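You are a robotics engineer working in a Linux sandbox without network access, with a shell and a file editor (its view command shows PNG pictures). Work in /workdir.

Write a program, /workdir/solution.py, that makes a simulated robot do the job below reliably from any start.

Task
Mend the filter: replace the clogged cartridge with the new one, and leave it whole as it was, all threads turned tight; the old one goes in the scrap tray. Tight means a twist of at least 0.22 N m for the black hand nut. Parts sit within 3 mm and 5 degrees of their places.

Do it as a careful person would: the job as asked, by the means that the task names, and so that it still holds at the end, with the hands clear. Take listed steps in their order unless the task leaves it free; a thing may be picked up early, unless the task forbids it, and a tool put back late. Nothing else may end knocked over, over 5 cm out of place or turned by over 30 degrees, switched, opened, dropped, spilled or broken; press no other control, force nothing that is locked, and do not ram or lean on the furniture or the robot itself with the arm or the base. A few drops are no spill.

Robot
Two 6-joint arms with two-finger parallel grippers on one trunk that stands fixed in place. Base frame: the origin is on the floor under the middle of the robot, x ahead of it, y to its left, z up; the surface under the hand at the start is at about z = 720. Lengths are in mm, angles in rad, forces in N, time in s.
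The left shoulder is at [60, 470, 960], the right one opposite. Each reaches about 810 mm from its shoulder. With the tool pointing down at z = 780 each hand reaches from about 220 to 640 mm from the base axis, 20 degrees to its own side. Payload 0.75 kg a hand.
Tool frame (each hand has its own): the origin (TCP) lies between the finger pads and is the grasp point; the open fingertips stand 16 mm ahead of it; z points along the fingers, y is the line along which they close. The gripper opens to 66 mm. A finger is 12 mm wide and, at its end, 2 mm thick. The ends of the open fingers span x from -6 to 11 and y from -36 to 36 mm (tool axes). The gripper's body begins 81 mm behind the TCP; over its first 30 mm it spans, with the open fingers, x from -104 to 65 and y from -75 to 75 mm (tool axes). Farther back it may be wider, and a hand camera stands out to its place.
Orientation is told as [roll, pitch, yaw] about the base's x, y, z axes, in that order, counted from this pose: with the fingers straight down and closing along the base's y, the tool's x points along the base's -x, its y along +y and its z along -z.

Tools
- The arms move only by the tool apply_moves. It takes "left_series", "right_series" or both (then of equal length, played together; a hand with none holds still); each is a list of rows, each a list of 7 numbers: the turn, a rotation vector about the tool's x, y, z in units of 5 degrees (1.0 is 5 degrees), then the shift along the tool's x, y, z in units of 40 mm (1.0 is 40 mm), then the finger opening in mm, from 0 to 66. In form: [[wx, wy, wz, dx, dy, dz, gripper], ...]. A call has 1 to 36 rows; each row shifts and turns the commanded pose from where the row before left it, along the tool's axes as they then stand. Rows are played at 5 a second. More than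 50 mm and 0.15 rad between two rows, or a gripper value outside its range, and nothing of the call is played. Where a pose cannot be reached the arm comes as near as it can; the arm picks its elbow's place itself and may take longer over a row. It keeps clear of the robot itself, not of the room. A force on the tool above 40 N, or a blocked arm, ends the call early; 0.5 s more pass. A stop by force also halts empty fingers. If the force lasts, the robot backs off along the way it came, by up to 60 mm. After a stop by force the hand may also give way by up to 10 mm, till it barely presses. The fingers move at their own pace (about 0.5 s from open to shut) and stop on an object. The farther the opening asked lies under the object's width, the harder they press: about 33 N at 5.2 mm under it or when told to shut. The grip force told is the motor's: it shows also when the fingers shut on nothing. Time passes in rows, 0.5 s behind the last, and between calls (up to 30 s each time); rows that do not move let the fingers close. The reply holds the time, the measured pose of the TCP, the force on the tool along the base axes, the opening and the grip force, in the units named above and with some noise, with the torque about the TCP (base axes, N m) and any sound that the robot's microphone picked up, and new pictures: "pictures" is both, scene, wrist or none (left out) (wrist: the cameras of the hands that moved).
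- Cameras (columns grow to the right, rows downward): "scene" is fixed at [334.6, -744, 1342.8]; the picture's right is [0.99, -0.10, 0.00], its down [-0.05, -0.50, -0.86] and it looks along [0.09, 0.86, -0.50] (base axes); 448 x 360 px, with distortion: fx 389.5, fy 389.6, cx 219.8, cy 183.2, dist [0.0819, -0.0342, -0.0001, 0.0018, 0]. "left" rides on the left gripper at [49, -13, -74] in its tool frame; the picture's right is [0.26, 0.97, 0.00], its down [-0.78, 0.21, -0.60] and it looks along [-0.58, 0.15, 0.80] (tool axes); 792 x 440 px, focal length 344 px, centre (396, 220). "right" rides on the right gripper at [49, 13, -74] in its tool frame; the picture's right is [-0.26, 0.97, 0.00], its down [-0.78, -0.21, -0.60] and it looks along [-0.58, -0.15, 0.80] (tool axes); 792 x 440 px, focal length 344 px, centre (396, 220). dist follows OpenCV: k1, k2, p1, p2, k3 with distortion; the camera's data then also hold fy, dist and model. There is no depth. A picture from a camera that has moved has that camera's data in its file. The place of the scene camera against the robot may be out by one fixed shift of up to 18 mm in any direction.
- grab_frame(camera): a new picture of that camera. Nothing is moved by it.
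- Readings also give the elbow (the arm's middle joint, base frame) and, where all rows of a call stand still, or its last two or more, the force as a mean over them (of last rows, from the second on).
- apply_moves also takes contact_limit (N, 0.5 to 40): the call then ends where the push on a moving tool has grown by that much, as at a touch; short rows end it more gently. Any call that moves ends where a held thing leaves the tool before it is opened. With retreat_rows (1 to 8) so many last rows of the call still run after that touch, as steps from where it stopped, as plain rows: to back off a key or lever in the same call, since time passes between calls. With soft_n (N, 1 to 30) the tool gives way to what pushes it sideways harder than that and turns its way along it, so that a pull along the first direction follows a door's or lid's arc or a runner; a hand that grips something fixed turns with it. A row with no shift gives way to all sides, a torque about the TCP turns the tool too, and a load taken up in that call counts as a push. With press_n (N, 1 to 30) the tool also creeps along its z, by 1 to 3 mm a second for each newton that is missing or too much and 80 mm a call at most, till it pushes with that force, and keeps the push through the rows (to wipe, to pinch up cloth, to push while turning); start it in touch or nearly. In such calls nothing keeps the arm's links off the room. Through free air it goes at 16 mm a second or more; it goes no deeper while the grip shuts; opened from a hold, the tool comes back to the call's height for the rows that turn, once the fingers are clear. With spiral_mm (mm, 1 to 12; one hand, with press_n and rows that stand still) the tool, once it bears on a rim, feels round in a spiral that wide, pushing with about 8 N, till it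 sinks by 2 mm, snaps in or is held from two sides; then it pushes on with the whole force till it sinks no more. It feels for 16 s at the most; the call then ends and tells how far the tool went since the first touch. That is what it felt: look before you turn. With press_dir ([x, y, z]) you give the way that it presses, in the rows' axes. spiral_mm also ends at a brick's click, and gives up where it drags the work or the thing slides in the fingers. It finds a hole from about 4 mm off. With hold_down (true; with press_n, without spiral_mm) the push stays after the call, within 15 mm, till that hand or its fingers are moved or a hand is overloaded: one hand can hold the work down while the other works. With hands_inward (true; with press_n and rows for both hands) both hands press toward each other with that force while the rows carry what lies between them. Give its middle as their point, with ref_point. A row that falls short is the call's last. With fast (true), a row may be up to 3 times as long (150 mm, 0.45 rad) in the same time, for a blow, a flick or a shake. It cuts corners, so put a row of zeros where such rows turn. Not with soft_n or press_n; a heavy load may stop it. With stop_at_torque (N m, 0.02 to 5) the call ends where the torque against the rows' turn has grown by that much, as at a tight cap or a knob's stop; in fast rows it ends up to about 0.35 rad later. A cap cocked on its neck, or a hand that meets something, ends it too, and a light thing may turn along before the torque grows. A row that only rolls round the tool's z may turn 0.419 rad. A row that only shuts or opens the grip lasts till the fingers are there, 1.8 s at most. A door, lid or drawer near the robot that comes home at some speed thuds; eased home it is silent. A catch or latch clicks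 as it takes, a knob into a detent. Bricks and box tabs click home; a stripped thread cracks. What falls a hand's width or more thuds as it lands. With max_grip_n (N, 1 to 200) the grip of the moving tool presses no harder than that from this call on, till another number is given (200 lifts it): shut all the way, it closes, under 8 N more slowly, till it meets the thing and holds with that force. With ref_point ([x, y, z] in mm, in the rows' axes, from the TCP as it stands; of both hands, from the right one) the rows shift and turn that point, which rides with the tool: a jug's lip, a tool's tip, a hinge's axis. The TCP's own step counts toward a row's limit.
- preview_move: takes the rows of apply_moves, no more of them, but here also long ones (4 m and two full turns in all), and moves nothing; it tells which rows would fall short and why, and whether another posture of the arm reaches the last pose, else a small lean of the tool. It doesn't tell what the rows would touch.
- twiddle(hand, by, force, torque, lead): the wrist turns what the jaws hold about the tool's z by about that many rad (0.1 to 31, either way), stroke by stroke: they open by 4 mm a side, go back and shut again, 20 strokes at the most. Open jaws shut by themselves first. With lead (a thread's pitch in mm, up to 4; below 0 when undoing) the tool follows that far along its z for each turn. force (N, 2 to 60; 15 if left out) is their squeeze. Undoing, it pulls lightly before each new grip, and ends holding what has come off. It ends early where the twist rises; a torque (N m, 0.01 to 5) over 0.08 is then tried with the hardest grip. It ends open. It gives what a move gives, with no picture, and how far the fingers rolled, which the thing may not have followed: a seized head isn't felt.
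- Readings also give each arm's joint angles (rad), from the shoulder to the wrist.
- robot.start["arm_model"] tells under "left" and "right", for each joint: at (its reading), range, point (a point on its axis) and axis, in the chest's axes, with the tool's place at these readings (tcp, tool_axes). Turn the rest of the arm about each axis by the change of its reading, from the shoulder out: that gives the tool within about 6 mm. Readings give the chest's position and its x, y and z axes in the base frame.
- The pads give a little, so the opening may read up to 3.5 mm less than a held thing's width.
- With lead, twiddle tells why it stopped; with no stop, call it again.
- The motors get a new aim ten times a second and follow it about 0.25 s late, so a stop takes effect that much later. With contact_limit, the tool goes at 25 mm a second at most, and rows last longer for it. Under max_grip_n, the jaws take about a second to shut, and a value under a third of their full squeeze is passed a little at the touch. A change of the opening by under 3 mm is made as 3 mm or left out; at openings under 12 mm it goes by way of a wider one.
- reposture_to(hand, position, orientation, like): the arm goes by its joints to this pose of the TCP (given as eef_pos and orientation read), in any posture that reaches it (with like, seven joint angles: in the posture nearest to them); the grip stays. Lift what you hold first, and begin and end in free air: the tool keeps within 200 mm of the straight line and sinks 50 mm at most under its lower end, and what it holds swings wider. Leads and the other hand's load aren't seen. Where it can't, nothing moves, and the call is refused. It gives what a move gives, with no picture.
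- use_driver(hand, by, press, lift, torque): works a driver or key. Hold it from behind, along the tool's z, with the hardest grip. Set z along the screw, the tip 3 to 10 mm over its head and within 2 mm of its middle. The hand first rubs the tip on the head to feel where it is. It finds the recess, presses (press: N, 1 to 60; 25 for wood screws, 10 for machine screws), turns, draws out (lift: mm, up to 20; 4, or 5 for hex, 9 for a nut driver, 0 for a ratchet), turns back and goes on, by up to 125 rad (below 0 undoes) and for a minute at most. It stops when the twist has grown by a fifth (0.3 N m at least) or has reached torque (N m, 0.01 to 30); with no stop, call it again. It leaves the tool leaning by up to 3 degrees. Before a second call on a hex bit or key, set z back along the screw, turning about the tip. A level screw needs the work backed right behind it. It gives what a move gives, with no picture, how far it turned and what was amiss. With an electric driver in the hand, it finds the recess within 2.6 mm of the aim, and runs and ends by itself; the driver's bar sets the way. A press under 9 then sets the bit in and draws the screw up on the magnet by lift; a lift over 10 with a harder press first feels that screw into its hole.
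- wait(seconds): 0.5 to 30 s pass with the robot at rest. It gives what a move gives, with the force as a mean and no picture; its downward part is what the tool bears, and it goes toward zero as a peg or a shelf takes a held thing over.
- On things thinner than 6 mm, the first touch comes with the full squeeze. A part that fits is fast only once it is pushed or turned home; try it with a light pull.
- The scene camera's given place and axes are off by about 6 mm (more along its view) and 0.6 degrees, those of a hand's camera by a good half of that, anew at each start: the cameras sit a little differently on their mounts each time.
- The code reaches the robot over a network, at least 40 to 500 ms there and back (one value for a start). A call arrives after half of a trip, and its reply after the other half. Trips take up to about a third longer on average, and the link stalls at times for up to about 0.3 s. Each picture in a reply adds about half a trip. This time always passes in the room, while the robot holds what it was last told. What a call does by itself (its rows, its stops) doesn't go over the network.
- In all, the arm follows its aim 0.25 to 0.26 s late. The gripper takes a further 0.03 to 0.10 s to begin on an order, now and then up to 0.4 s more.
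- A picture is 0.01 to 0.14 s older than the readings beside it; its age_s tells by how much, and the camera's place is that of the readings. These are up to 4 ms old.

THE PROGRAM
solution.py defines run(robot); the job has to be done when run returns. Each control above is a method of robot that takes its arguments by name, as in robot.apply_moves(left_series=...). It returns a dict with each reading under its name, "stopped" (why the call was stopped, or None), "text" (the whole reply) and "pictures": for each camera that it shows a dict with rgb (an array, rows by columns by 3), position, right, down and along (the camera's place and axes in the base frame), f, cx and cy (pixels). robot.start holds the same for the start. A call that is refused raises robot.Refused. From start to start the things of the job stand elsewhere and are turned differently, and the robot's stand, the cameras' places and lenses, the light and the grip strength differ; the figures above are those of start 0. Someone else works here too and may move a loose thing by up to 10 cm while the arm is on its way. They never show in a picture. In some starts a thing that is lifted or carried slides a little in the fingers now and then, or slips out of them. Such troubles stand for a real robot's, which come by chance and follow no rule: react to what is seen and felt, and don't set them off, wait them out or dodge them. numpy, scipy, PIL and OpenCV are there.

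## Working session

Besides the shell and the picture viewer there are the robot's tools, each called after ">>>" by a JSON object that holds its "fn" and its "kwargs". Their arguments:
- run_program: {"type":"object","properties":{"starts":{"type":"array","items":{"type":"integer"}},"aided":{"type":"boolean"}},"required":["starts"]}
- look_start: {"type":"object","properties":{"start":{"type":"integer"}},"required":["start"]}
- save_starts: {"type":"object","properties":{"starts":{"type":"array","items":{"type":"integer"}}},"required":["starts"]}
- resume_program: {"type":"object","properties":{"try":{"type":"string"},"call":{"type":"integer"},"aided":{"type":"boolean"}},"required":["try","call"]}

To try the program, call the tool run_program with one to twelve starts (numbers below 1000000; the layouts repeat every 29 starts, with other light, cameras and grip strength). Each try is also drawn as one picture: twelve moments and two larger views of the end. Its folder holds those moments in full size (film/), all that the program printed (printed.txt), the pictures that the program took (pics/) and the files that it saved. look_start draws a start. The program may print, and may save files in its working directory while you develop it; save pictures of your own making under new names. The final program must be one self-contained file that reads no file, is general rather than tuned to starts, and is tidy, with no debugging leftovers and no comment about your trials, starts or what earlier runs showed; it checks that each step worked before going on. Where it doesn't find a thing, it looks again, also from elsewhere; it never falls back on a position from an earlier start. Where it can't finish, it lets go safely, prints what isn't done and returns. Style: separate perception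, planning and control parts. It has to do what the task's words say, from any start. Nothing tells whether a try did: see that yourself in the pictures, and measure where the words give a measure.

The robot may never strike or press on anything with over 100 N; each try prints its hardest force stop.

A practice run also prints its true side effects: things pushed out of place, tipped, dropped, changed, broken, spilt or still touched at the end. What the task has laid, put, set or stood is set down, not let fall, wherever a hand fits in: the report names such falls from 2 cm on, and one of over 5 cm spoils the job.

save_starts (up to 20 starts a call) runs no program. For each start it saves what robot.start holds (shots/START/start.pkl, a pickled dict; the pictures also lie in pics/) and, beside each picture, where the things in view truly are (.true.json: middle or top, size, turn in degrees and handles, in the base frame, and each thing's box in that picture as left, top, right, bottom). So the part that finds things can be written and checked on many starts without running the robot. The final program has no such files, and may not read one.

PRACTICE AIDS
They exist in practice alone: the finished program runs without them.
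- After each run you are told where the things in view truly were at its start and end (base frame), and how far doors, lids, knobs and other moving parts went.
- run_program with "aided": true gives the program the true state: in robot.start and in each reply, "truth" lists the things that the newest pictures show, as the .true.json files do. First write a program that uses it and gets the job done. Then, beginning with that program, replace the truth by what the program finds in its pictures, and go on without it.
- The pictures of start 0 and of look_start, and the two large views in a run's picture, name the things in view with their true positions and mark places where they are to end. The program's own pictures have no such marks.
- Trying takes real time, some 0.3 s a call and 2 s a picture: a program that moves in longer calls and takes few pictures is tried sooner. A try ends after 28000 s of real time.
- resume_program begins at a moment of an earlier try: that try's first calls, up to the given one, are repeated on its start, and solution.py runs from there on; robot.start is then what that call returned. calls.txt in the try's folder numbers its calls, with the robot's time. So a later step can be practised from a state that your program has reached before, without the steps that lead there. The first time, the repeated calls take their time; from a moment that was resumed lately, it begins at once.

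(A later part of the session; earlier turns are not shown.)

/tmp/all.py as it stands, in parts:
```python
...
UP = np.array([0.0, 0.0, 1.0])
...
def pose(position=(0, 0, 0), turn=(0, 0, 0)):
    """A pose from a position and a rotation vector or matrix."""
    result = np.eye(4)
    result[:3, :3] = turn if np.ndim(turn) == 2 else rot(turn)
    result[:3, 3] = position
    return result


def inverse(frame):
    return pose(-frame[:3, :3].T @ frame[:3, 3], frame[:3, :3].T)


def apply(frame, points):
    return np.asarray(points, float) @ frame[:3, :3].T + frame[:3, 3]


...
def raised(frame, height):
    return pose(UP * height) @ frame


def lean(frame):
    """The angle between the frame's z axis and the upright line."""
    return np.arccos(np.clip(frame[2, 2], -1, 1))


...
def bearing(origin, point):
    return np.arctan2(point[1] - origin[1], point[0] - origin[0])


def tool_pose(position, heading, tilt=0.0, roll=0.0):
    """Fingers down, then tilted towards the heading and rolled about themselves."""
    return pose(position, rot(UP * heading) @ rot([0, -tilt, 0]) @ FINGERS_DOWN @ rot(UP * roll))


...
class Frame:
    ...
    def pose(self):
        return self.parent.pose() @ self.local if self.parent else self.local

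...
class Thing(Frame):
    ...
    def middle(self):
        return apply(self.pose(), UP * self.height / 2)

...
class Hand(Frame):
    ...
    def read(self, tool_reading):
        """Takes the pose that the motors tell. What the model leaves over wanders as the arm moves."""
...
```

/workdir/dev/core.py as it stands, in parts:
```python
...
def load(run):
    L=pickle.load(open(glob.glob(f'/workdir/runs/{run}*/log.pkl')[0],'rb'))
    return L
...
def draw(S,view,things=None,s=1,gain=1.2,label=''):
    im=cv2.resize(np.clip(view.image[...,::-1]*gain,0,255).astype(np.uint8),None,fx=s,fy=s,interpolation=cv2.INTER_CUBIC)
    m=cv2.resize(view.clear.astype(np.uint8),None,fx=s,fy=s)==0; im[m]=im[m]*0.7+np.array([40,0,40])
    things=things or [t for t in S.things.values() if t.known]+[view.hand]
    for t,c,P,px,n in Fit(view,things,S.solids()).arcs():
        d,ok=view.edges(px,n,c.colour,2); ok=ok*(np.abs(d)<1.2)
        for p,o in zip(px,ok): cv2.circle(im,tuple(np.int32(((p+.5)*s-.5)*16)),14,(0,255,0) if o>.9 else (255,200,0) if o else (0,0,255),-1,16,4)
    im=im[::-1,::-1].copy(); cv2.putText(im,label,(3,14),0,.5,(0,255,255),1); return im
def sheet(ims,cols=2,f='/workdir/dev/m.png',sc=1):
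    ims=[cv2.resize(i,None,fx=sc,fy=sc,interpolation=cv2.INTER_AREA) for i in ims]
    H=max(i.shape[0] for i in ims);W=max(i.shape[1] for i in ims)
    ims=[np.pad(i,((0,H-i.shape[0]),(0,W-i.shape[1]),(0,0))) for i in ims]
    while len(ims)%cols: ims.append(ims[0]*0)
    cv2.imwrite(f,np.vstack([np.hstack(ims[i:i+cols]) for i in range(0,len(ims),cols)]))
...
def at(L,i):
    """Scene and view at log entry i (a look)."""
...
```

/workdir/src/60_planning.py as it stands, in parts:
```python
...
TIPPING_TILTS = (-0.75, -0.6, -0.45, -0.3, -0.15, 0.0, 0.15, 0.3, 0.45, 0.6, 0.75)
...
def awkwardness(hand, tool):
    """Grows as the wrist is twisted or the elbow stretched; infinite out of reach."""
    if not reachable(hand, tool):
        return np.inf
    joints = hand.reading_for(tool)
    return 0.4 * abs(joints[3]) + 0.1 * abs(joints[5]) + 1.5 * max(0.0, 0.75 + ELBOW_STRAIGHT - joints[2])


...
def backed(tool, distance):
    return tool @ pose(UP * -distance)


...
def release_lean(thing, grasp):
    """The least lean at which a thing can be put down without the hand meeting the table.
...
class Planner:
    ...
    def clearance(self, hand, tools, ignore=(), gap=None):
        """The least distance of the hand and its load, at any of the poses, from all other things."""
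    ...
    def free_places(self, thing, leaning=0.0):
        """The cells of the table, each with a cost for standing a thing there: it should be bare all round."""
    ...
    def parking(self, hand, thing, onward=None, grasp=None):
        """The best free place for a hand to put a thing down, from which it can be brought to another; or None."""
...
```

>>> {"fn": "run_program", "kwargs": {"starts": [2000,2001,2002,2003,2004,2005,2006,2007,2008,2009,2010,2011]}}

```text
start 2000: the program ran to its end; ended at 641 s after 381 calls; force stops 0; side effects: none; picture: runs/040_start2000/film.png
truly, at the start (base frame, mm): water filter base middle [367.0, -34.0, 797.0], turned -77.0 degrees; new cartridge middle [504.0, -272.0, 770.0], turned -164.0 degrees; clear filter housing middle [349.0, 5.0, 805.0], turned -77.0 degrees; black hand nut middle [349.0, 5.0, 877.0], turned -77.0 degrees; clogged cartridge middle [349.0, 5.0, 804.0], turned -77.0 degrees; filter scrap top [560.0, 190.0, 724.0], turned -87.0 degrees; scrap tray middle [560.0, 190.0, 737.0], turned -87.0 degrees
truly, at the end (base frame, mm): water filter base middle [373.0, -26.0, 797.0], turned -71.0 degrees; new cartridge middle [351.0, 11.0, 804.0], turned -128.0 degrees; clear filter housing middle [351.0, 11.0, 805.0], turned -78.0 degrees; black hand nut middle [351.0, 11.0, 877.0], turned 91.0 degrees; clogged cartridge middle [563.0, 190.0, 774.0], turned -49.0 degrees
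settles [25  6  7  0  1  1] calls 382 t 640.8
< height_over 0.70 | < height_over 0.12 | < height_over -0.4 | #372 twist 0.23 | #373 twist 0.50 | The filter is mended.
AT []

start 2001: the program ran to its end; ended at 772 s after 442 calls; force stops 0; side effects: none; picture: runs/040_start2001/film.png
truly, at the start (base frame, mm): water filter base middle [504.0, -175.0, 797.0], turned -76.0 degrees; new cartridge middle [315.0, -67.0, 770.0], turned 46.0 degrees; clear filter housing middle [485.0, -136.0, 805.0], turned -76.0 degrees; black hand nut middle [485.0, -136.0, 877.0], turned -76.0 degrees; clogged cartridge middle [485.0, -136.0, 804.0], turned -76.0 degrees; filter scrap top [560.0, 190.0, 724.0], turned -87.0 degrees; scrap tray middle [560.0, 190.0, 737.0], turned -87.0 degrees
truly, at the end (base frame, mm): water filter base middle [498.0, -184.0, 797.0], turned -74.0 degrees; new cartridge middle [478.0, -146.0, 804.0], turned 6.0 degrees; clear filter housing middle [478.0, -146.0, 805.0], turned -87.0 degrees; black hand nut middle [478.0, -145.0, 877.0], turned 38.0 degrees; clogged cartridge middle [563.0, 190.0, 774.0], turned -29.0 degrees; filter scrap top [560.0, 190.0, 724.0], turned -87.0 degrees
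settles [16 13  8  4  1  2] calls 443 t 772.0
< height_over 0.89 | Trouble: the housing is not seen | < height_over 0.09 | < height_over 0.17 | #432 twist 0.38 | #433 twist 0.47 | The filter is mended.
AT ['#276']

start 2002: the program ran to its end; ended at 773 s after 420 calls; force stops 0; side effects: none; picture: runs/040_start2002/film.png
truly, at the start (base frame, mm): water filter base middle [436.0, -91.0, 797.0], turned -117.0 degrees; new cartridge middle [578.0, -118.0, 770.0], turned 101.0 degrees; clear filter housing middle [448.0, -49.0, 805.0], turned -117.0 degrees; black hand nut middle [448.0, -49.0, 877.0], turned -117.0 degrees; clogged cartridge middle [448.0, -49.0, 804.0], turned -117.0 degrees; filter scrap top [610.0, 140.0, 724.0], turned -87.0 degrees; scrap tray middle [610.0, 140.0, 737.0], turned -87.0 degrees
truly, at the end (base frame, mm): water filter base middle [438.0, -95.0, 797.0], turned -116.0 degrees; new cartridge middle [449.0, -52.0, 804.0], turned 107.0 degrees; clear filter housing middle [449.0, -53.0, 805.0], turned -124.0 degrees; black hand nut middle [449.0, -52.0, 877.0], turned 47.0 degrees; clogged cartridge middle [612.0, 138.0, 774.0], turned -92.0 degrees; filter scrap top [610.0, 140.0, 724.0], turned -87.0 degrees
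settles [31 13  1  2  1  1] calls 421 t 773.3
< height_over 0.56 | < height_over 0.74 | < height_over 1.01 | #396 twist 0.43 | The filter is mended.
AT []

start 2003: the program ran to its end; ended at 609 s after 372 calls; force stops 0; side effects: none; picture: runs/040_start2003/film.png
truly, at the start (base frame, mm): water filter base middle [434.0, 51.0, 797.0], turned -76.0 degrees; new cartridge middle [611.0, -107.0, 770.0], turned -146.0 degrees; clear filter housing middle [415.0, 91.0, 805.0], turned -76.0 degrees; black hand nut middle [415.0, 91.0, 877.0], turned -76.0 degrees; clogged cartridge middle [415.0, 91.0, 804.0], turned -76.0 degrees; filter scrap top [610.0, 240.0, 724.0], turned -87.0 degrees
truly, at the end (base frame, mm): water filter base middle [435.0, 55.0, 797.0], turned -75.0 degrees; new cartridge middle [416.0, 94.0, 804.0], turned -124.0 degrees; clear filter housing middle [416.0, 94.0, 805.0], turned -78.0 degrees; black hand nut middle [416.0, 94.0, 877.0], turned 73.0 degrees; clogged cartridge middle [614.0, 239.0, 774.0], turned -53.0 degrees; filter scrap top [610.0, 240.0, 724.0], turned -87.0 degrees
settles [32  4  1  2  1] calls 373 t 609.3
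< height_over 0.89 | < height_over 0.13 | < height_over -0.5 | #364 twist 0.59 | The filter is mended.
AT []

start 2004: the program ran to its end; ended at 484 s after 301 calls; force stops 0; side effects: none; picture: runs/040_start2004/film.png
truly, at the start (base frame, mm): water filter base middle [388.0, -73.0, 797.0], turned -86.0 degrees; new cartridge middle [464.0, -263.0, 770.0], turned -143.0 degrees; clear filter housing middle [376.0, -31.0, 805.0], turned -86.0 degrees; black hand nut middle [376.0, -31.0, 877.0], turned -86.0 degrees; clogged cartridge middle [376.0, -31.0, 804.0], turned -86.0 degrees; filter scrap top [560.0, 140.0, 724.0], turned -87.0 degrees; scrap tray middle [560.0, 140.0, 737.0], turned -87.0 degrees
truly, at the end (base frame, mm): water filter base middle [397.0, -75.0, 797.0], turned -77.0 degrees; new cartridge middle [379.0, -35.0, 804.0], turned -116.0 degrees; clear filter housing middle [640.0, -83.0, 750.0], turned -42.0 degrees; black hand nut middle [344.0, -298.0, 733.0], turned -37.0 degrees; clogged cartridge middle [562.0, 140.0, 774.0], turned -51.0 degrees; filter scrap top [560.0, 140.0, 724.0], turned -87.0 degrees
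settles [15  3  2  3  1  3] calls 302 t 484.2
< height_over 0.83 | Trouble: the housing has slipped out of the fingers | Trouble: the housing cannot be reached | Trouble: the housing cannot be reached | Trouble: the housing cannot be reached | Trouble: the housing cannot be reached | Not done: put the housing on; do the nut up tight; put the filter back in its place; get the hands clear.
AT ['#273', '#283', '#288', '#292']

start 2005: the program ran to its end; ended at 474 s after 283 calls; force stops 0; side effects: none; picture: runs/040_start2005/film.png
truly, at the start (base frame, mm): water filter base middle [435.0, 21.0, 797.0], turned -98.0 degrees; new cartridge middle [541.0, -156.0, 770.0], turned -56.0 degrees; clear filter housing middle [432.0, 65.0, 805.0], turned -98.0 degrees; black hand nut middle [432.0, 65.0, 877.0], turned -98.0 degrees; clogged cartridge middle [432.0, 65.0, 804.0], turned -98.0 degrees; filter scrap top [560.0, 290.0, 724.0], turned -87.0 degrees
truly, at the end (base frame, mm): water filter base middle [437.0, 22.0, 797.0], turned -97.0 degrees; new cartridge middle [434.0, 66.0, 804.0], turned -24.0 degrees; clear filter housing middle [316.0, 419.0, 750.0], turned -130.0 degrees; black hand nut middle [358.0, 260.0, 733.0], turned -55.0 degrees; clogged cartridge middle [563.0, 290.0, 774.0], turned -71.0 degrees; filter scrap top [560.0, 290.0, 724.0], turned -87.0 degrees; scrap tray middle [560.0, 290.0, 737.0], turned -87.0 degrees
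settles [20  4  0  2  0  1] calls 284 t 473.5
< height_over 0.43 | Trouble: the housing has slipped out of the fingers | Trouble: the housing cannot be reached | Trouble: the housing cannot be reached | Trouble: the housing cannot be reached | Trouble: the housing cannot be reached | Not done: put the housing on; do the nut up tight; put the filter back in its place; get the hands clear.
AT ['#256', '#266', '#270', '#274']

start 2006: the program ran to its end; ended at 688 s after 425 calls; force stops 0; side effects: none; picture: runs/040_start2006/film.png
truly, at the start (base frame, mm): water filter base middle [511.0, 73.0, 797.0], turned -122.0 degrees; new cartridge middle [413.0, -91.0, 770.0], turned -1.0 degrees; clear filter housing middle [526.0, 114.0, 805.0], turned -122.0 degrees; black hand nut middle [526.0, 114.0, 877.0], turned -122.0 degrees; clogged cartridge middle [526.0, 114.0, 804.0], turned -122.0 degrees; filter scrap top [610.0, 290.0, 724.0], turned -87.0 degrees; scrap tray middle [610.0, 290.0, 737.0], turned -87.0 degrees
truly, at the end (base frame, mm): water filter base middle [506.0, 79.0, 797.0], turned -123.0 degrees; new cartridge middle [522.0, 120.0, 804.0], turned 8.0 degrees; clear filter housing middle [521.0, 120.0, 805.0], turned -117.0 degrees; black hand nut middle [522.0, 119.0, 877.0], turned 85.0 degrees; clogged cartridge middle [613.0, 290.0, 774.0], turned -113.0 degrees; filter scrap top [610.0, 290.0, 724.0], turned -87.0 degrees
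settles [24  9  5  5  1  3] calls 426 t 687.5
< height_over 0.29 | < height_over 0.55 | < height_over 1.03 | #405 twist 0.44 | The filter is mended.
AT []

start 2007: the program ran to its end; ended at 837 s after 430 calls; force stops 0; side effects: none; picture: runs/040_start2007/film.png
truly, at the start (base frame, mm): water filter base middle [465.0, 19.0, 797.0], turned -78.0 degrees; new cartridge middle [453.0, -216.0, 770.0], turned -22.0 degrees; clear filter housing middle [447.0, 59.0, 805.0], turned -78.0 degrees; black hand nut middle [447.0, 59.0, 877.0], turned -78.0 degrees; clogged cartridge middle [447.0, 59.0, 804.0], turned -78.0 degrees; filter scrap top [510.0, 290.0, 724.0], turned -87.0 degrees; scrap tray middle [510.0, 290.0, 737.0], turned -87.0 degrees
truly, at the end (base frame, mm): water filter base middle [461.0, 24.0, 797.0], turned -82.0 degrees; new cartridge middle [446.0, 65.0, 804.0], turned -118.0 degrees; clear filter housing middle [446.0, 65.0, 805.0], turned -86.0 degrees; black hand nut middle [446.0, 65.0, 877.0], turned 117.0 degrees; clogged cartridge middle [514.0, 289.0, 774.0], turned -62.0 degrees; filter scrap top [510.0, 290.0, 724.0], turned -87.0 degrees; scrap tray middle [510.0, 290.0, 737.0], turned -87.0 degrees
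settles [22 13  6  1  1  3] calls 431 t 836.9
< height_over 0.36 | < height_over -0.0 | < height_over -0.1 | #406 twist 0.58 | The filter is mended.
AT []

start 2008: the program ran to its end; ended at 671 s after 386 calls; force stops 0; side effects: none; picture: runs/040_start2008/film.png
truly, at the start (base frame, mm): water filter base middle [396.0, 7.0, 797.0], turned -113.0 degrees; new cartridge middle [539.0, -143.0, 770.0], turned 178.0 degrees; clear filter housing middle [405.0, 50.0, 805.0], turned -113.0 degrees; black hand nut middle [405.0, 50.0, 877.0], turned -113.0 degrees; clogged cartridge middle [405.0, 50.0, 804.0], turned -113.0 degrees; filter scrap top [510.0, 240.0, 724.0], turned -87.0 degrees; scrap tray middle [510.0, 240.0, 737.0], turned -87.0 degrees
truly, at the end (base frame, mm): water filter base middle [402.0, 10.0, 797.0], turned -114.0 degrees; new cartridge middle [410.0, 53.0, 804.0], turned -161.0 degrees; clear filter housing middle [411.0, 54.0, 805.0], turned -112.0 degrees; black hand nut middle [411.0, 53.0, 877.0], turned 20.0 degrees; clogged cartridge middle [511.0, 240.0, 774.0], turned -86.0 degrees; filter scrap top [510.0, 240.0, 724.0], turned -87.0 degrees; scrap tray middle [510.0, 240.0, 737.0], turned -87.0 degrees
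settles [25  5  4  4  1  1] calls 387 t 670.6
< height_over 1.42 | < height_over 0.13 | < height_over 0.41 | #378 twist 0.47 | The filter is mended.
AT []

start 2009: the program ran to its end; ended at 693 s after 409 calls; force stops 0; side effects: none; picture: runs/040_start2009/film.png
truly, at the start (base frame, mm): water filter base middle [425.0, -204.0, 797.0], turned -60.0 degrees; new cartridge middle [616.0, -230.0, 770.0], turned -1.0 degrees; clear filter housing middle [396.0, -172.0, 805.0], turned -60.0 degrees; black hand nut middle [396.0, -172.0, 877.0], turned -60.0 degrees; clogged cartridge middle [396.0, -172.0, 804.0], turned -60.0 degrees; filter scrap top [560.0, 140.0, 724.0], turned -87.0 degrees
truly, at the end (base frame, mm): water filter base middle [432.0, -200.0, 797.0], turned -53.0 degrees; new cartridge middle [400.0, -171.0, 804.0], turned 14.0 degrees; clear filter housing middle [400.0, -171.0, 805.0], turned -53.0 degrees; black hand nut middle [399.0, -171.0, 877.0], turned 47.0 degrees; clogged cartridge middle [563.0, 137.0, 774.0], turned 27.0 degrees; filter scrap top [560.0, 140.0, 724.0], turned -87.0 degrees
settles [19 11  7  1  4] calls 410 t 692.5
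< height_over 0.97 | < height_over 0.74 | < height_over 1.63 | #400 twist 0.39 | #401 twist 0.51 | The filter is mended.
AT []

start 2010: the program ran to its end; ended at 672 s after 383 calls; force stops 0; side effects: none; picture: runs/040_start2010/film.png
truly, at the start (base frame, mm): water filter base middle [440.0, -132.0, 797.0], turned -73.0 degrees; new cartridge middle [688.0, -212.0, 770.0], turned 33.0 degrees; clear filter housing middle [419.0, -94.0, 805.0], turned -73.0 degrees; black hand nut middle [419.0, -94.0, 877.0], turned -73.0 degrees; clogged cartridge middle [419.0, -94.0, 804.0], turned -73.0 degrees; filter scrap top [610.0, 190.0, 724.0], turned -87.0 degrees
truly, at the end (base frame, mm): water filter base middle [446.0, -131.0, 797.0], turned -60.0 degrees; new cartridge middle [418.0, -99.0, 804.0], turned 80.0 degrees; clear filter housing middle [418.0, -99.0, 805.0], turned -56.0 degrees; black hand nut middle [418.0, -99.0, 877.0], turned 83.0 degrees; clogged cartridge middle [613.0, 188.0, 774.0], turned -37.0 degrees; filter scrap top [610.0, 190.0, 724.0], turned -87.0 degrees
settles [18 17  4  1] calls 384 t 672.2
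< height_over 0.50 | < height_over 0.66 | < height_over 0.41 | #376 twist 0.46 | The filter is mended.
AT []

start 2011: the program ran to its end; ended at 766 s after 392 calls; force stops 0; side effects: none; picture: runs/040_start2011/film.png
truly, at the start (base frame, mm): water filter base middle [414.0, 44.0, 797.0], turned -68.0 degrees; new cartridge middle [599.0, -105.0, 770.0], turned 66.0 degrees; clear filter housing middle [390.0, 81.0, 805.0], turned -68.0 degrees; black hand nut middle [390.0, 81.0, 877.0], turned -68.0 degrees; clogged cartridge middle [390.0, 81.0, 804.0], turned -68.0 degrees; filter scrap top [610.0, 140.0, 724.0], turned -87.0 degrees; scrap tray middle [610.0, 140.0, 737.0], turned -87.0 degrees
truly, at the end (base frame, mm): water filter base middle [414.0, 45.0, 797.0], turned -68.0 degrees; new cartridge middle [389.0, 81.0, 804.0], turned 92.0 degrees; clear filter housing middle [389.0, 81.0, 805.0], turned -62.0 degrees; black hand nut middle [389.0, 81.0, 877.0], turned 87.0 degrees; clogged cartridge middle [612.0, 139.0, 774.0], turned -40.0 degrees; filter scrap top [610.0, 140.0, 724.0], turned -87.0 degrees
settles [24 10  4  1  1  1] calls 393 t 765.7
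< height_over 0.49 | < height_over -0.0 | < height_over -0.6 | #385 twist 0.43 | The filter is mended.
AT []
```

```bash
cd /workdir; export OMP_NUM_THREADS=1; python3 dev/tr.py 040_start2004 262 302 | cut -c1-150; echo; python3 dev/tr.py 040_start2005 245 284 | cut -c1-150; grep -n -i "slip\|slid" runs/040_start2004/printed.txt | head; tail -30 runs/040_start2004/trace.txt | cut -c1-200
```

```text
262 l n11 roll -0.33 g66 pos [262.5 321.1 1057.2] F [0 -1 -2.] Tz 0.02 q5 -0.03 gap 66.1 
263 reposture_to
264 r n15 roll 0.37 g66 pos [552.9 -166.3 929.4] F [10 6 1.] Tz 0.00 q5 -0.06 gap 66.1 
265 look r est [378.7 -35.7] y-78 nh 576.0
266 r n6 roll 0.00 g66 pos [568.4 -154.4 866.3] F [5 2 -1.] Tz -0.03 q5 -0.06 gap 66.1 
267 look r est [378.7 -35.7] y-78 nh 576.0
268 r n6 roll 0.00 g66 pos [574.8 -151.1 846.4] F [3 3 1.] Tz 0.00 q5 -0.06 gap 66.1 
269 r n7 roll -0.00 g66 pos [581.8 -145.9 816 ] F [-14 -8 0.] Tz -0.04 q5 -0.06 gap 66.1 
270 r n2 roll 0.00 g0 pos [581.8 -145.7 816.1] F [-1 -1 0.] Tz 0.00 q5 -0.06 gap 58.0 
271 r n6 roll -0.00 g0 pos [580.4 -145.8 855.5] F [17 11 -3.] Tz -0.01 q5 -0.06 gap 58.0 
272 look r est [378.7 -35.7] y-78 nh 576.0
273 r n21 roll -0.38 g0 pos [578.3 -146.1 962.5] F [14 8 4.] Tz 0.04 q5 -0.06 gap 0.0 stopped in row 6 (
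274 reposture_to
275 l n2 roll 0.00 g66 pos [262.6 321.3 1058.6] F [1 0 -1.] Tz -0.02 q5 -0.03 gap 66.1 
276 reposture_to
277 r n2 roll 0.00 g66 pos [579 -146.1 962.9] F [6 4 1.] Tz -0.02 q5 -0.06 gap 66.1 
278 r n12 roll -0.00 g66 pos [404.2 -202.2 1081.6] F [6 5 4.] Tz -0.01 q5 0.05 gap 66.1 
279 look r est [378.8 -35.8] y-78 nh 576.0
280 r n13 roll -0.83 g66 pos [590.1 -211.4 951.5] F [16 7 4.] Tz 0.04 q5 -1.03 gap 66.1 
281 look r est [378.7 -35.8] y-78 nh 576.0
282 r n22 roll 1.57 g66 pos [434 -1.9 921.9] F [6 11 2.] Tz -0.09 q5 1.24 gap 66.1 
283 look r est [378.7 -35.8] y-78 nh 576.0
284 reposture_to
285 l n2 roll 0.00 g66 pos [262.6 321.1 1059.3] F [-0 1 -2.] Tz 0.01 q5 -0.03 gap 66.1 
286 reposture_to
287 r n2 roll 0.00 g66 pos [434.4 -2.5 919.9] F [4 7 0.] Tz -0.06 q5 1.24 gap 66.1 
288 r n8 roll -0.00 g66 pos [402.5 5.6 980.3] F [-6 -10 -6.] Tz 0.12 q5 1.22 gap 66.1 
289 reposture_to
290 l n2 roll 0.00 g66 pos [262.7 321 1059.6] F [-1 1 -2.] Tz -0.04 q5 -0.03 gap 66.1 
291 reposture_to
292 r n2 roll 0.00 g66 pos [402.6 5.5 981.1] F [2 4 1.] Tz 0.03 q5 1.22 gap 66.1 
293 reposture_to
294 l n2 roll 0.00 g66 pos [262.8 321 1059.9] F [-1 1 -3.] Tz 0.01 q5 -0.03 gap 66.1 
295 reposture_to
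296 r n2 roll 0.00 g66 pos [402.6 5.5 981.4] F [2 3 0.] Tz -0.01 q5 1.22 gap 66.1 
297 reposture_to
298 l n2 roll 0.00 g66 pos [262.6 320.9 1060.4] F [-2 1 -4.] Tz 0.00 q5 -0.03 gap 66.1 
299 reposture_to
300 r n2 roll 0.00 g66 pos [402.5 5.5 981.9] F [-3 -5 -3.] Tz 0.06 q5 1.22 gap 66.1 
301 r n18 roll -0.80 g66 pos [268.7 -318.7 1063.4] F [-3 -1 0.] Tz -0.03 q5 -0.06 gap 66.1 

245 l n12 roll -0.49 g66 pos [353.2 390.7 929.5] F [1 -1 -3.] Tz -0.06 q5 -0.01 gap 66.0 
246 look l est [437.6 64.3] y-97 nh 576.0
247 reposture_to
248 l n6 roll -0.01 g66 pos [361.8 385.9 865.4] F [-8 1 -2.] Tz -0.04 q5 -0.01 gap 66.0 
249 look l est [437.6 64.4] y-97 nh 576.0
250 l n6 roll -0.00 g66 pos [367.1 384.2 840.8] F [2 -0 -7.] Tz 0.04 q5 0.01 gap 66.0 
251 l n6 roll -0.00 g66 pos [369.4 382.6 812.3] F [2 -1 -6.] Tz -0.07 q5 0.00 gap 66.0 
252 l n2 roll 0.00 g0 pos [369.6 382.7 812.4] F [0 -0 0.] Tz 0.02 q5 0.01 gap 58.4 
253 l n6 roll -0.00 g0 pos [369.7 382.1 859.8] F [3 -1 -0.] Tz -0.06 q5 0.01 gap 58.4 
254 look l est [437.6 64.4] y-97 nh 576.0
255 reposture_to
256 l n23 roll 0.53 g0 pos [381.4 331.5 1003 ] F [1 -1 2.] Tz -0.04 q5 0.06 gap 0.0 stopped in row 9 (
257 reposture_to
258 l n2 roll 0.00 g66 pos [381.5 331.5 1003.1] F [-1 -0 -3.] Tz 0.03 q5 0.06 gap 65.6 
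259 reposture_to
260 r n2 roll 0.00 g66 pos [262.8 -319.3 1058.7] F [1 1 -2.] Tz -0.03 q5 -0.03 gap 66.0 
261 l n11 roll 0.05 g66 pos [203 363.4 1079.8] F [-2 2 -1.] Tz -0.06 q5 0.25 gap 65.6 
262 look l est [437.6 64.4] y-97 nh 576.0
263 l n12 roll -1.02 g66 pos [239.2 335.4 959 ] F [1 -1 -4.] Tz -0.02 q5 1.32 gap 65.6 
264 look l est [437.6 64.5] y-97 nh 576.0
265 l n25 roll 1.60 g66 pos [230.8 498 961.3] F [1 1 -2.] Tz -0.01 q5 -1.22 gap 65.6 
266 look l est [437.6 64.5] y-97 nh 576.0
267 reposture_to
268 l n2 roll 0.00 g66 pos [231.1 498 961.5] F [1 0 -1.] Tz 0.01 q5 -1.22 gap 65.6 
269 reposture_to
270 r n2 roll 0.00 g66 pos [262.7 -319.5 1059.1] F [2 2 0.] Tz 0.00 q5 -0.03 gap 66.0 
271 reposture_to
272 l n2 roll 0.00 g66 pos [231.3 498 961.7] F [1 0 -1.] Tz 0.08 q5 -1.22 gap 65.6 
273 reposture_to
274 r n2 roll 0.00 g66 pos [262.6 -319.5 1059.3] F [1 2 -0.] Tz 0.00 q5 -0.03 gap 66.0 
275 reposture_to
276 l n2 roll 0.00 g66 pos [231.6 498 962.4] F [4 0 -1.] Tz 0.02 q5 -1.22 gap 65.6 
277 reposture_to
278 r n2 roll 0.00 g66 pos [262.6 -319.5 1059.4] F [1 2 0.] Tz 0.02 q5 -0.03 gap 66.0 
279 reposture_to
280 l n2 roll 0.00 g66 pos [231.7 498 962.6] F [-0 -3 -2.] Tz 0.00 q5 -1.22 gap 65.6 
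281 l n14 roll -0.37 g66 pos [264.3 322.9 1057.7] F [-2 1 -5.] Tz 0.01 q5 0.01 gap 65.6 
282 reposture_to
283 r n2 roll 0.00 g66 pos [262.4 -319.7 1059.8] F [1 1 -2.] Tz -0.02 q5 -0.03 gap 66.0 
2:< height_over 0.83 | Trouble: the housing has slipped out of the fingers | Trouble: the housing cannot be reached | Trouble: the housing cannot be reached | Trouble: the housing cannot be reached | Trouble: the housing cannot be reached | Not done: put the housing on; do the nut up tight; put the filter back in its place; get the hands clear.
    < height_over 0.8353729335848357
#257 t418 > let_go right new cartridge
#261 r base 295 0.77 1.2 | hous 82 0.83 0.4 | tray 185 0.86 1.3
#261 t424 > take housing 
#261 t424 > approach right housing 
#265 r hous 136 0.95 0.6 | tray 50 1.00 1.2
#267 r hous 180 0.90 0.9 | tray 40 0.80 0.9
    < approach True
#270 t439 > lift right housing
#272 r hous 141 0.76 0.9 | tray 42 0.95 0.3   [hous [ 199.8 -115.6   39.1] lean 0.7]
    < lift True
#272 t441 > carry right housing 
Trouble: the housing has slipped out of the fingers
#273 t443 > recover 
#279 r base 218 0.82 1.1 | tray 21 1.00 0.6 | hous 57 0.82 0.7 | hous 64 0.86 0.9 | hous 61 0.79 1.1 | hous 61 0.84 1.5 | hous 60 0.86 1.3 | hous 62 0.86 1.6
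#281 r base 96 0.75 0.5 | hous 95 0.85 1.5 | tray 119 0.99 1.2
#283 r hous 73 0.61 1.3 | hous 78 0.82 0.9 | hous 64 0.50 1.3 | hous 78 0.76 1.3 | hous 62 0.46 0.8 | hous 62 0.62 1.3 | hous 65 0.50 0.9 | hous 75 0.55 2.3 | hous 79 0.87 1.6
#283 t460 > take housing 
Trouble: the housing cannot be reached
#283 t460 > recover 
#288 t470 > take housing 
Trouble: the housing cannot be reached
#288 t470 > recover 
#292 t473 > take housing 
Trouble: the housing cannot be reached
#292 t473 > recover 
#296 t476 > take housing 
Trouble: the housing cannot be reached
#296 t476 > give_up 
Not done: put the housing on; do the nut up tight; put the filter back in its place; get the hands clear.
```

View /workdir/runs/040_start2004/film.png

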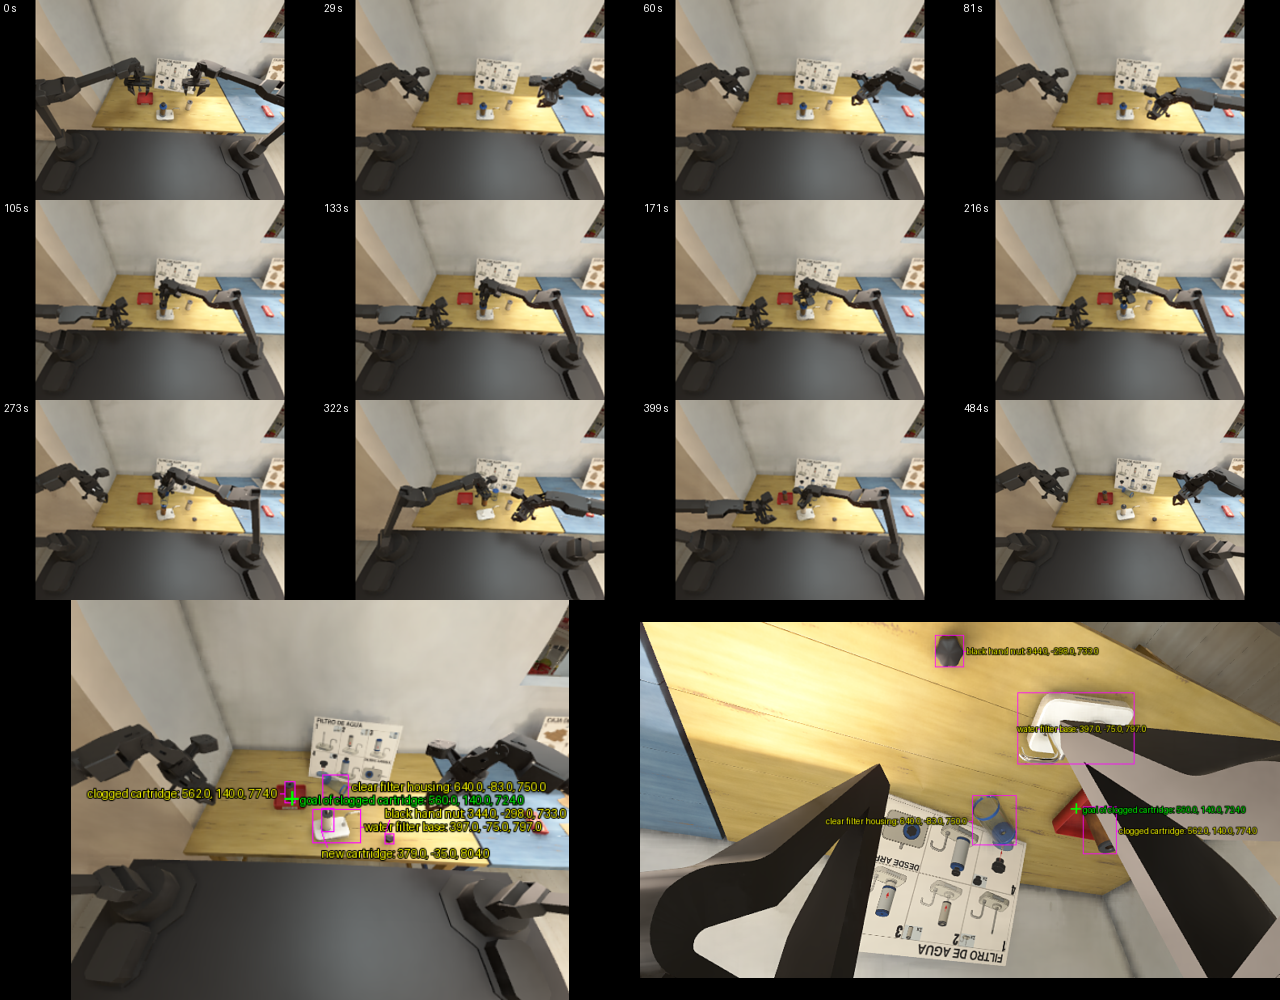

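```bash
cd /workdir; export OMP_NUM_THREADS=1; sed -n 1,200p dev/core.py | grep -n "def " ; cat dev/fake2.py | head -60; grep -n "def restore" -A22 dev/devfit.py; grep -n "def snapshot" -A14 dev/devfit.py
```

```text
4:def load(run):
7:def rgb(p): return dict(p,rgb=cv2.imdecode(p['png'],1)[...,::-1].copy()) if 'png' in p else p
8:def reading(d,h): return pose(d[h+'_eef_pos'],Rotation.from_euler('xyz',d[h+'_orientation']).as_matrix()@FINGERS_DOWN)
9:def draw(S,view,things=None,s=1,gain=1.2,label=''):
17:def sheet(ims,cols=2,f='/workdir/dev/m.png',sc=1):
23:def yaw(T): return np.degrees(np.arctan2(T[1,0],T[0,0]))
24:def at(L,i):
36:def zoom(S,v,X,half,size=400,over=True,gain=1.6):
exec(open('/workdir/dev/fake.py').read().split("if __name__")[0])
rng=np.random.default_rng(int(sys.argv[1]))
for k in range(int(sys.argv[2])):
    n=int(rng.choice([0,2,3,4,6,7,8,9,10,12,13,14,16,17,19,20,21,23,24,25,26,27,28])); R,J=setup(n); J.calibrate(); J.look(None)
    t=[J.nut,J.nut,J.nut,J.new,J.housing][k%5]; ang=TOPPLED[t.name][k%5 if t is J.nut else 0]
    J.old.reset(J.tray,pose(UP*4))
    if t is not J.new: J.new.reset(J.base,pose(UP*34))
    for o in (J.housing,J.nut):
        if o is t or o is J.nut or t is J.new:
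            o.reset(None,pose((900,900,720)))
    for o in (J.housing,J.nut,J.new):
        if o.parent is None and (o is t or o.position()[0]>800):
            cells,cost=J.planner.free_places(o,1.57*(o is t)); ok=np.flatnonzero((cost<np.inf)&(np.linalg.norm(cells-J.base.position(),axis=1)<330)&(cells[:,0]<560)); c=cells[rng.choice(ok)]
            o.reset(None,pose(c)@o.resting(rot(UP*rng.uniform(0,6.28))@rot([0,ang if o is t else 0,0])))
    t0=time.time(); p=t.middle(); h=np.degrees(bearing((0,0),t.pose()[:3,2]))
    try: J.fetch(t,J.seat(t)); r='ok'
    except Trouble as e: r='FAIL %s'%e
    print(n,t.name[:3],'%.1f'%ang,p[:2].round(),'h%d'%h,r,' '.join(J.log),'cpu %.0f'%(time.time()-t0),flush=True)
13:def restore(J,st):
14-    S=J.scene; F=S.belief.frames; S.belief.covariance=st['cov'].astype(float)
15-    for f,(p,l) in zip(F,st['frames']): f.parent=None if p is None else F[p]; f.local=l
16-    for t,k in zip(S.things.values(),st['known']): t.known=k
17-    for h,r,g in zip(S.hands.values(),st['readings'],st['gaps']): h.linkage.reading=r; h.gap=g
18-    S.bare=st['bare']; S.wood=st['wood']
19-    for a,v in zip(J.arms.values(),st['arms']): vars(a).update(v)
20-_look0=Looking.look
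21-def _look(s,arm,*a,**k):
22-    FITS.clear(); r=_look0(s,arm,*a,**k); rb=s.rig.robot
23-    print('#%d'%(len(rb.log)-1),arm.side[0],' | '.join(FITS[:9]),*['  [%s %s lean %.1f]'%(t.name[:4],t.position()-s.base.position(),np.degrees(lean(t.pose()))) for t in s.scene.things.values() if isinstance(t.parent,Hand)])
24-    if VERBOSE: truth(s.rig,VERBOSE)
25-    rb.note(state=snapshot(s))
26-    return r
27-Looking.look=_look
28-VERBOSE=[]
29-def traced(cls,*names):
30-    for n in names:
31-        def wrap(f,n=n):
32-            def g(s,*a,**k):
33-                rig=s.rig; tag=' '.join(str(getattr(x,'name',getattr(x,'side',''))) if not isinstance(x,(int,float)) else '%.2f'%x for x in a)
34-                if cls is not Arm: print('#%d t%.0f > %s %s'%(len(rig.robot.log)-1,rig.reply['clock'],n,tag))
35-                r=f(s,*a,**k)
8:def snapshot(J):
9-    S=J.scene
10-    return dict(cov=S.belief.covariance.copy(),frames=[(S.belief.frames.index(f.parent) if f.parent else None,f.local) for f in S.belief.frames],known=[t.known for t in S.things.values()],
11-        readings=[h.linkage.reading for h in S.hands.values()],gaps=[h.gap for h in S.hands.values()],bare=S.bare.copy(),wood=dict(S.wood),
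12-        arms=[{k:np.copy(v) if isinstance(v,np.ndarray) else v for k,v in vars(a).items() if k not in('rig','hand')} for a in J.arms.values()])
13-def restore(J,st):
14-    S=J.scene; F=S.belief.frames; S.belief.covariance=st['cov'].astype(float)
15-    for f,(p,l) in zip(F,st['frames']): f.parent=None if p is None else F[p]; f.local=l
16-    for t,k in zip(S.things.values(),st['known']): t.known=k
17-    for h,r,g in zip(S.hands.values(),st['readings'],st['gaps']): h.linkage.reading=r; h.gap=g
18-    S.bare=st['bare']; S.wood=st['wood']
19-    for a,v in zip(J.arms.values(),st['arms']): vars(a).update(v)
20-_look0=Looking.look
21-def _look(s,arm,*a,**k):
22-    FITS.clear(); r=_look0(s,arm,*a,**k); rb=s.rig.robot
```

```bash
cd /workdir; export OMP_NUM_THREADS=1; cat > dev/v1.py <<'E'
exec(open('/workdir/dev/core.py').read())
ims=[]
for run,looks in (('040_start2004',(272,279,281,283)),('040_start2005',(254,262,264,266))):
    L=load(run)
    for i in looks:
        S,v=at(L,i); ims.append(draw(S,v,label=str(i))); t=S.things['housing']
        print(run,i,t.middle().round(),'lean %.0f head %.0f'%(np.degrees(lean(t.pose())),np.degrees(bearing((0,0),t.pose()[:3,2]))))
sheet(ims,sc=.7)
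E
python3 dev/v1.py
```

```text
040_start2004 272 [ 579. -151.  818.] lean 1 head 9
040_start2004 279 [642. -84. 748.] lean 92 head 47
040_start2004 281 [642. -84. 748.] lean 92 head 48
040_start2004 283 [644. -85. 747.] lean 92 head 45
040_start2005 254 [376. 378. 827.] lean 0 head 166
040_start2005 262 [323. 419. 747.] lean 92 head -40
040_start2005 264 [322. 419. 748.] lean 92 head -40
040_start2005 266 [322. 419. 748.] lean 89 head 140
```

View /workdir/dev/m.png

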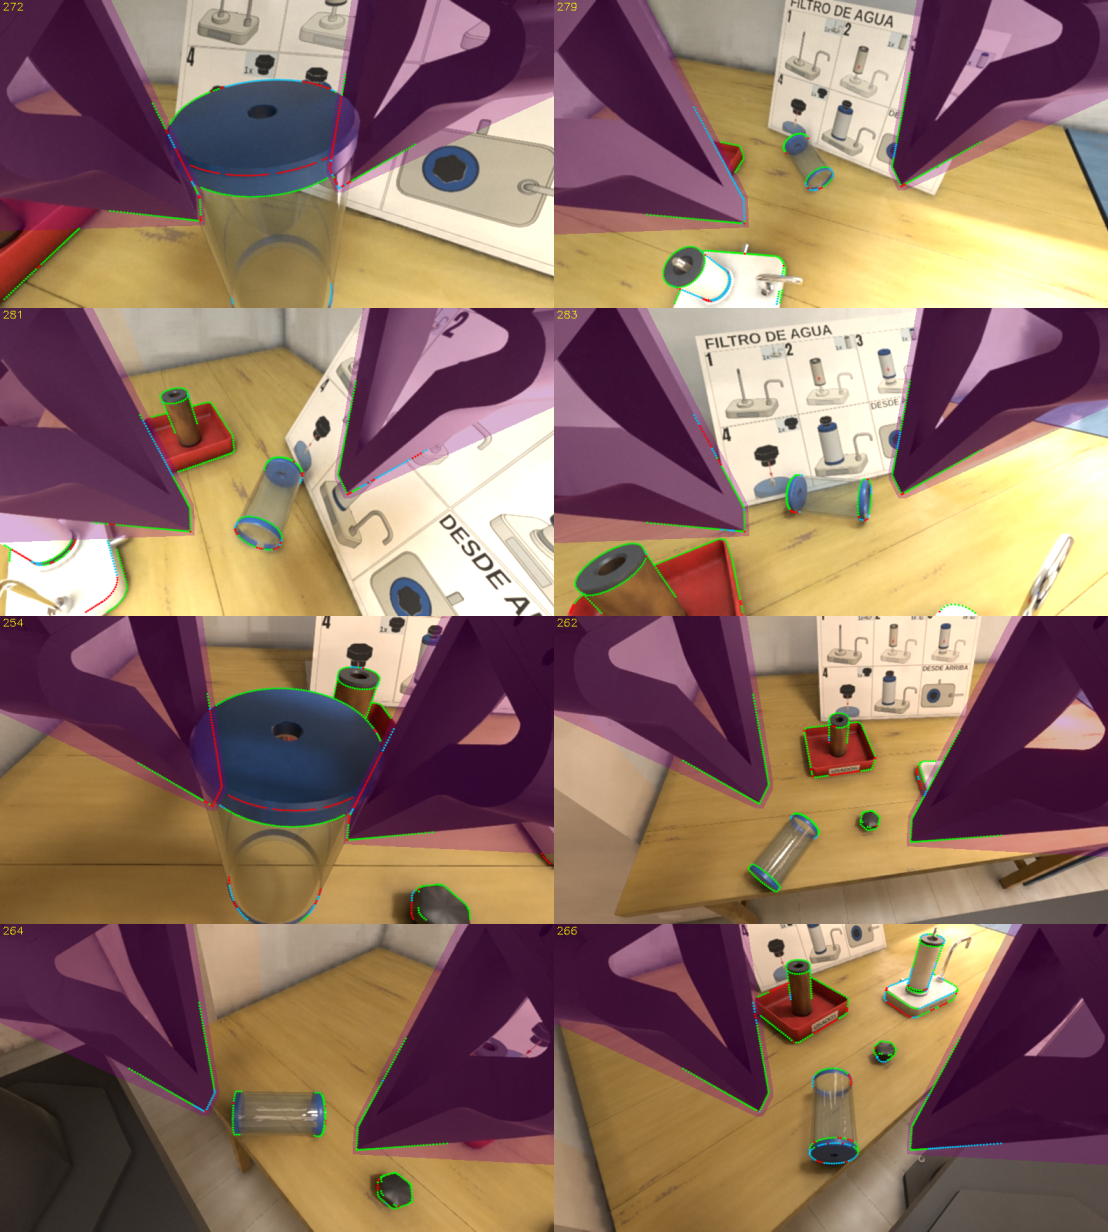

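```bash
cd /workdir; export OMP_NUM_THREADS=1; sed -n 24,35p dev/core.py; cat > dev/v2.py <<'E'
exec(open('/workdir/dev/core.py').read())
ims=[]
for run,i in (('040_start2004',283),('040_start2005',266)):
    L=load(run); S,v=at(L,i); st=[n['state'] for n in L[i][2]['notes'] if 'state' in n][-1]; S.bare=st['bare']; P=Planner(S); thing=S.things['housing']
    frame=thing.pose(); centre=apply(frame,UP*92); hands=list(S.hands.values())
    for hand,heading,tilt in product(hands,bearing((0,0),frame[:3,2])+np.arange(2)*np.pi,TIPPING_TILTS):
        tool=tool_pose(centre,heading,tilt); grasp=inverse(frame)@tool; tools=[tool,backed(tool,54),raised(tool,45)]
        c=max(awkwardness(hand,o) for o in tools)
        if c<np.inf: print(run,hand.name,'%.2f %.2f'%(heading,tilt),'lean',release_lean(thing,grasp),'clr %.1f'%P.clearance(hand,tools,[thing,*hands],66.),P.parking(hand,thing,grasp=grasp))
    cells,cost=P.free_places(thing,1.57); print('free',np.isfinite(cost).sum(), np.isfinite(P.free_places(thing,0)[1]).sum())
    im=np.dstack([S.bare*120,S.bare*120+np.isfinite(cost).reshape(S.bare.shape)*130,S.bare*120+np.isfinite(P.free_places(thing,0)[1]).reshape(S.bare.shape)*130]).astype(np.uint8).transpose(1,0,2)[::-1,::-1]
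    ims.append(cv2.resize(im,None,fx=6,fy=6,interpolation=0))
sheet(ims,cols=1)
E
python3 dev/v2.py
```

```text
def at(L,i):
    """Scene and view at log entry i (a look)."""
    d=L[i][2]; st=[n['state'] for n in L[i][2].get('notes',[]) if 'state' in n]
    j=i
    while not st: j-=1; st=[n['state'] for n in L[j][2].get('notes',[]) if 'state' in n]
    st=st[-1]; S=Scene(); F=S.belief.frames; S.belief.covariance=st['cov'].astype(float)
    for f,(p,l) in zip(F,st['frames']): f.parent=None if p is None else F[p]; f.local=l
    for t,k in zip(S.things.values(),st['known']): t.known=k
    for h,r,g in zip(S.hands.values(),st['readings'],st['gaps']): h.linkage.reading=r; h.gap=g
    (c,p),=d['pictures'].items()
    if j!=i: return S,S.view(c,rgb(p))
    return S,View(rgb(p),S.hands[c],S.wood[c])
free 435 1538
040_start2005 left 2.44 0.00 lean 1.57 clr 52.9 None
040_start2005 left 2.44 0.15 lean 1.57 clr 48.2 None
040_start2005 left 2.44 0.30 lean 1.57 clr 45.1 None
040_start2005 left 2.44 0.45 lean 1.57 clr 43.6 None
040_start2005 left 5.58 -0.75 lean 1.57 clr 22.5 None
040_start2005 left 5.58 -0.60 lean 1.57 clr 30.3 None
040_start2005 left 5.58 -0.45 lean 1.57 clr 33.1 None
040_start2005 left 5.58 -0.30 lean 1.57 clr 49.9 None
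040_start2005 left 5.58 -0.15 lean 1.57 clr 52.4 None
040_start2005 left 5.58 0.00 lean 1.57 clr 52.9 None
free 2 842
```

View /workdir/dev/m.png

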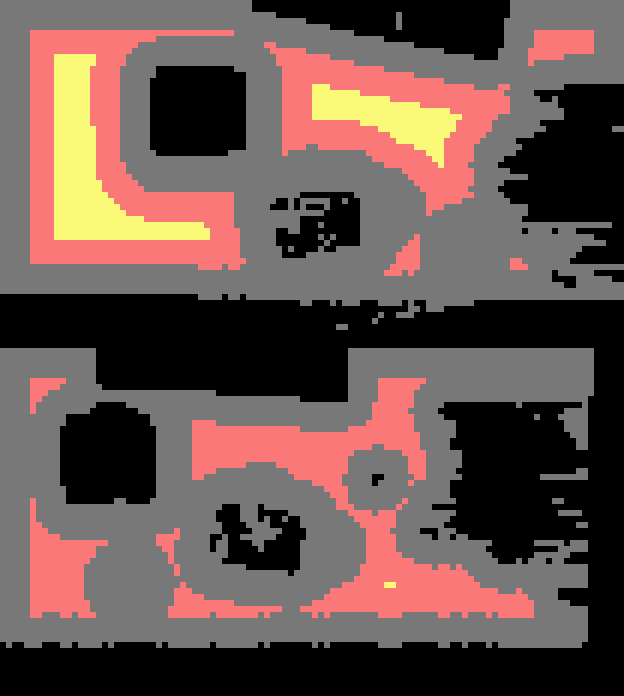

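```bash
cd /workdir; export OMP_NUM_THREADS=1; cat dev/inject.py; sed -n 50,90p dev/fake.py; python3 - <<'E'
exec(open('/workdir/dev/core.py').read())
for run,i in (('040_start2004',273),('040_start2005',256)):
    L=load(run); print(L[i][2]['stopped'])
E
sed -n '/#268/,/#285/p' runs/040_start2001/trace.txt | cut -c1-220; python3 dev/tr.py 040_start2001 266 284 | cut -c1-150
```

```text
# dev only: let go on purpose, once each, when a held thing passes given heights
DROPS=[('new cartridge','table+',30),('new cartridge','rod-',40),('housing','rod-',40),('nut','table+',30)]
_fo=Arm.follow; PHASE=['']
def _follow(s,path,**k):
    r=_fo(s,path,**k); S=s.rig.scene; t=S.load(s.hand)
    if t:
        b=S.things['base']; on=np.hypot(*(t.position()-b.position())[:2])<25; h=t.position()[2]-TABLE-(SEATS[t.name] if on else 0)
        kind={'lift':'rod+' if on else 'table+','mount':'rod-','set_down':'down','carry':'carry'}.get(PHASE[0])
        for d in DROPS:
            if d[:2]==(t.name,kind) and (h>d[2] if kind[-1]=='+' or kind=='carry' else h<d[2]):
                DROPS.remove(d); print('The drop',t.name[:3],kind,int(h),'#%d'%len(s.rig.robot.log)); s.fingers(WIDTH[t.name]+7); s.fingers(0); break
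    return r
Arm.follow=_follow
for _n in ('lift','mount','set_down','carry','let_go','park'):
    def _w(f,n):
        def g(*a,**k):
            PHASE[0]=n
            try: return f(*a,**k)
            finally: PHASE[0]=''
        return g
    setattr(Handling,_n,_w(getattr(Handling,_n),_n))
_sl=Planner.shifting
def sl(s,shifts):
    r=_sl(s,shifts); print('   slide',r and (r[0].name,round(lean(r[1]),2),r[0].reading_for(r[1]).round(2).tolist(),r[2])); return r
Planner.shifting=sl
Looking.calibrate=lambda s:[(a.synchronise(),a.move(REST[a.side])) for a in s.arms.values()]
def setup(n):
    R=Fake(n); J=Job(R); T=truth(n); J.log=[]; J.looks=0; R.J=J
    b=T['water filter base']; y=np.radians(b['yaw']); J.base.reset(None,pose(np.array(b['centre'])-rot(UP*y)@[43.3,9,77],UP*y),spread(0,0))
    J.new.reset(None,pose(np.r_[T['new cartridge']['centre'][:2],TABLE]),spread(0,0))
    t=T['filter scrap']; J.tray.reset(None,pose(np.r_[t['top'][:2],TABLE],UP*np.radians(t['yaw'])),spread(0,0))
    c=J.scene.cells; J.scene.bare=(c[...,0]>285)&(c[...,0]<640)&(c[...,1]>-480)&(c[...,1]<380)
    return R,J
if __name__=='__main__':
  for n in map(int,sys.argv[1:]):
    try:
        R,J=setup(n); t0=time.time(); J.mend(); print(n,' '.join(J.log),'| calls',R.n,'rows',R.rows,'looks',J.looks,'cpu %.0f'%(time.time()-t0),flush=True)
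    except Exception: print(n,J.log); traceback.print_exc()
stopped in row 6 (right hand): the held thing left the tool; the commanded pose is now the measured one
stopped in row 9 (left hand): the held thing left the tool; the commanded pose is now the measured one
266 r n1 roll -0.00 g0 pos [488 -142.9 830 ] F [1 2 -1.] Tz -0.04 q5 0.08 gap 43.0 
267 r n2 roll 0.00 g66 pos [487.6 -143.3 830.6] F [-9 -6 -2.] Tz 0.03 q5 0.07 gap 65.9 
268 r n7 roll -0.00 g66 pos [480.3 -148.8 890.4] F [-2 -2 -2.] Tz -0.04 q5 0.07 gap 65.9 
269 look r est [485.4 -136.7] y-57 nh 576.0
270 reposture_to
271 l n16 roll -0.32 g66 pos [276.6 316.6 1064.4] F [3 -2 3.] Tz -0.01 q5 -0.01 gap 65.9 
272 reposture_to
273 r n17 roll 0.44 g66 pos [462.6 -405.8 931 ] F [1 1 0.] Tz -0.01 q5 0.03 gap 65.9 
274 look r est [485.4 -136.7] y-57 nh 576.0
275 r n6 roll 0.00 g66 pos [470.9 -404.9 862.5] F [-0 -0 -3.] Tz 0.07 q5 0.02 gap 65.9 
276 look r est [485.4 -136.7] y-57 nh 576.0
277 reposture_to
278 l n2 roll 0.00 g66 pos [276.1 316.4 1063.7] F [-0 -0 -2.] Tz -0.03 q5 -0.01 gap 65.9 
279 reposture_to
280 r n2 roll 0.00 g66 pos [471.2 -404.8 863.2] F [-3 -0 -4.] Tz 0.04 q5 0.02 gap 65.9 
281 r n8 roll -0.00 g66 pos [462.5 -406.3 934.2] F [-2 -0 -2.] Tz 0.00 q5 0.02 gap 65.9 
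282 r n12 roll -0.00 g66 pos [299.7 -391.1 1082.2] F [1 -1 3.] Tz 0.04 q5 0.19 gap 65.9 
283 look r est [485.5 -136.7] y-57 nh 576.0
```

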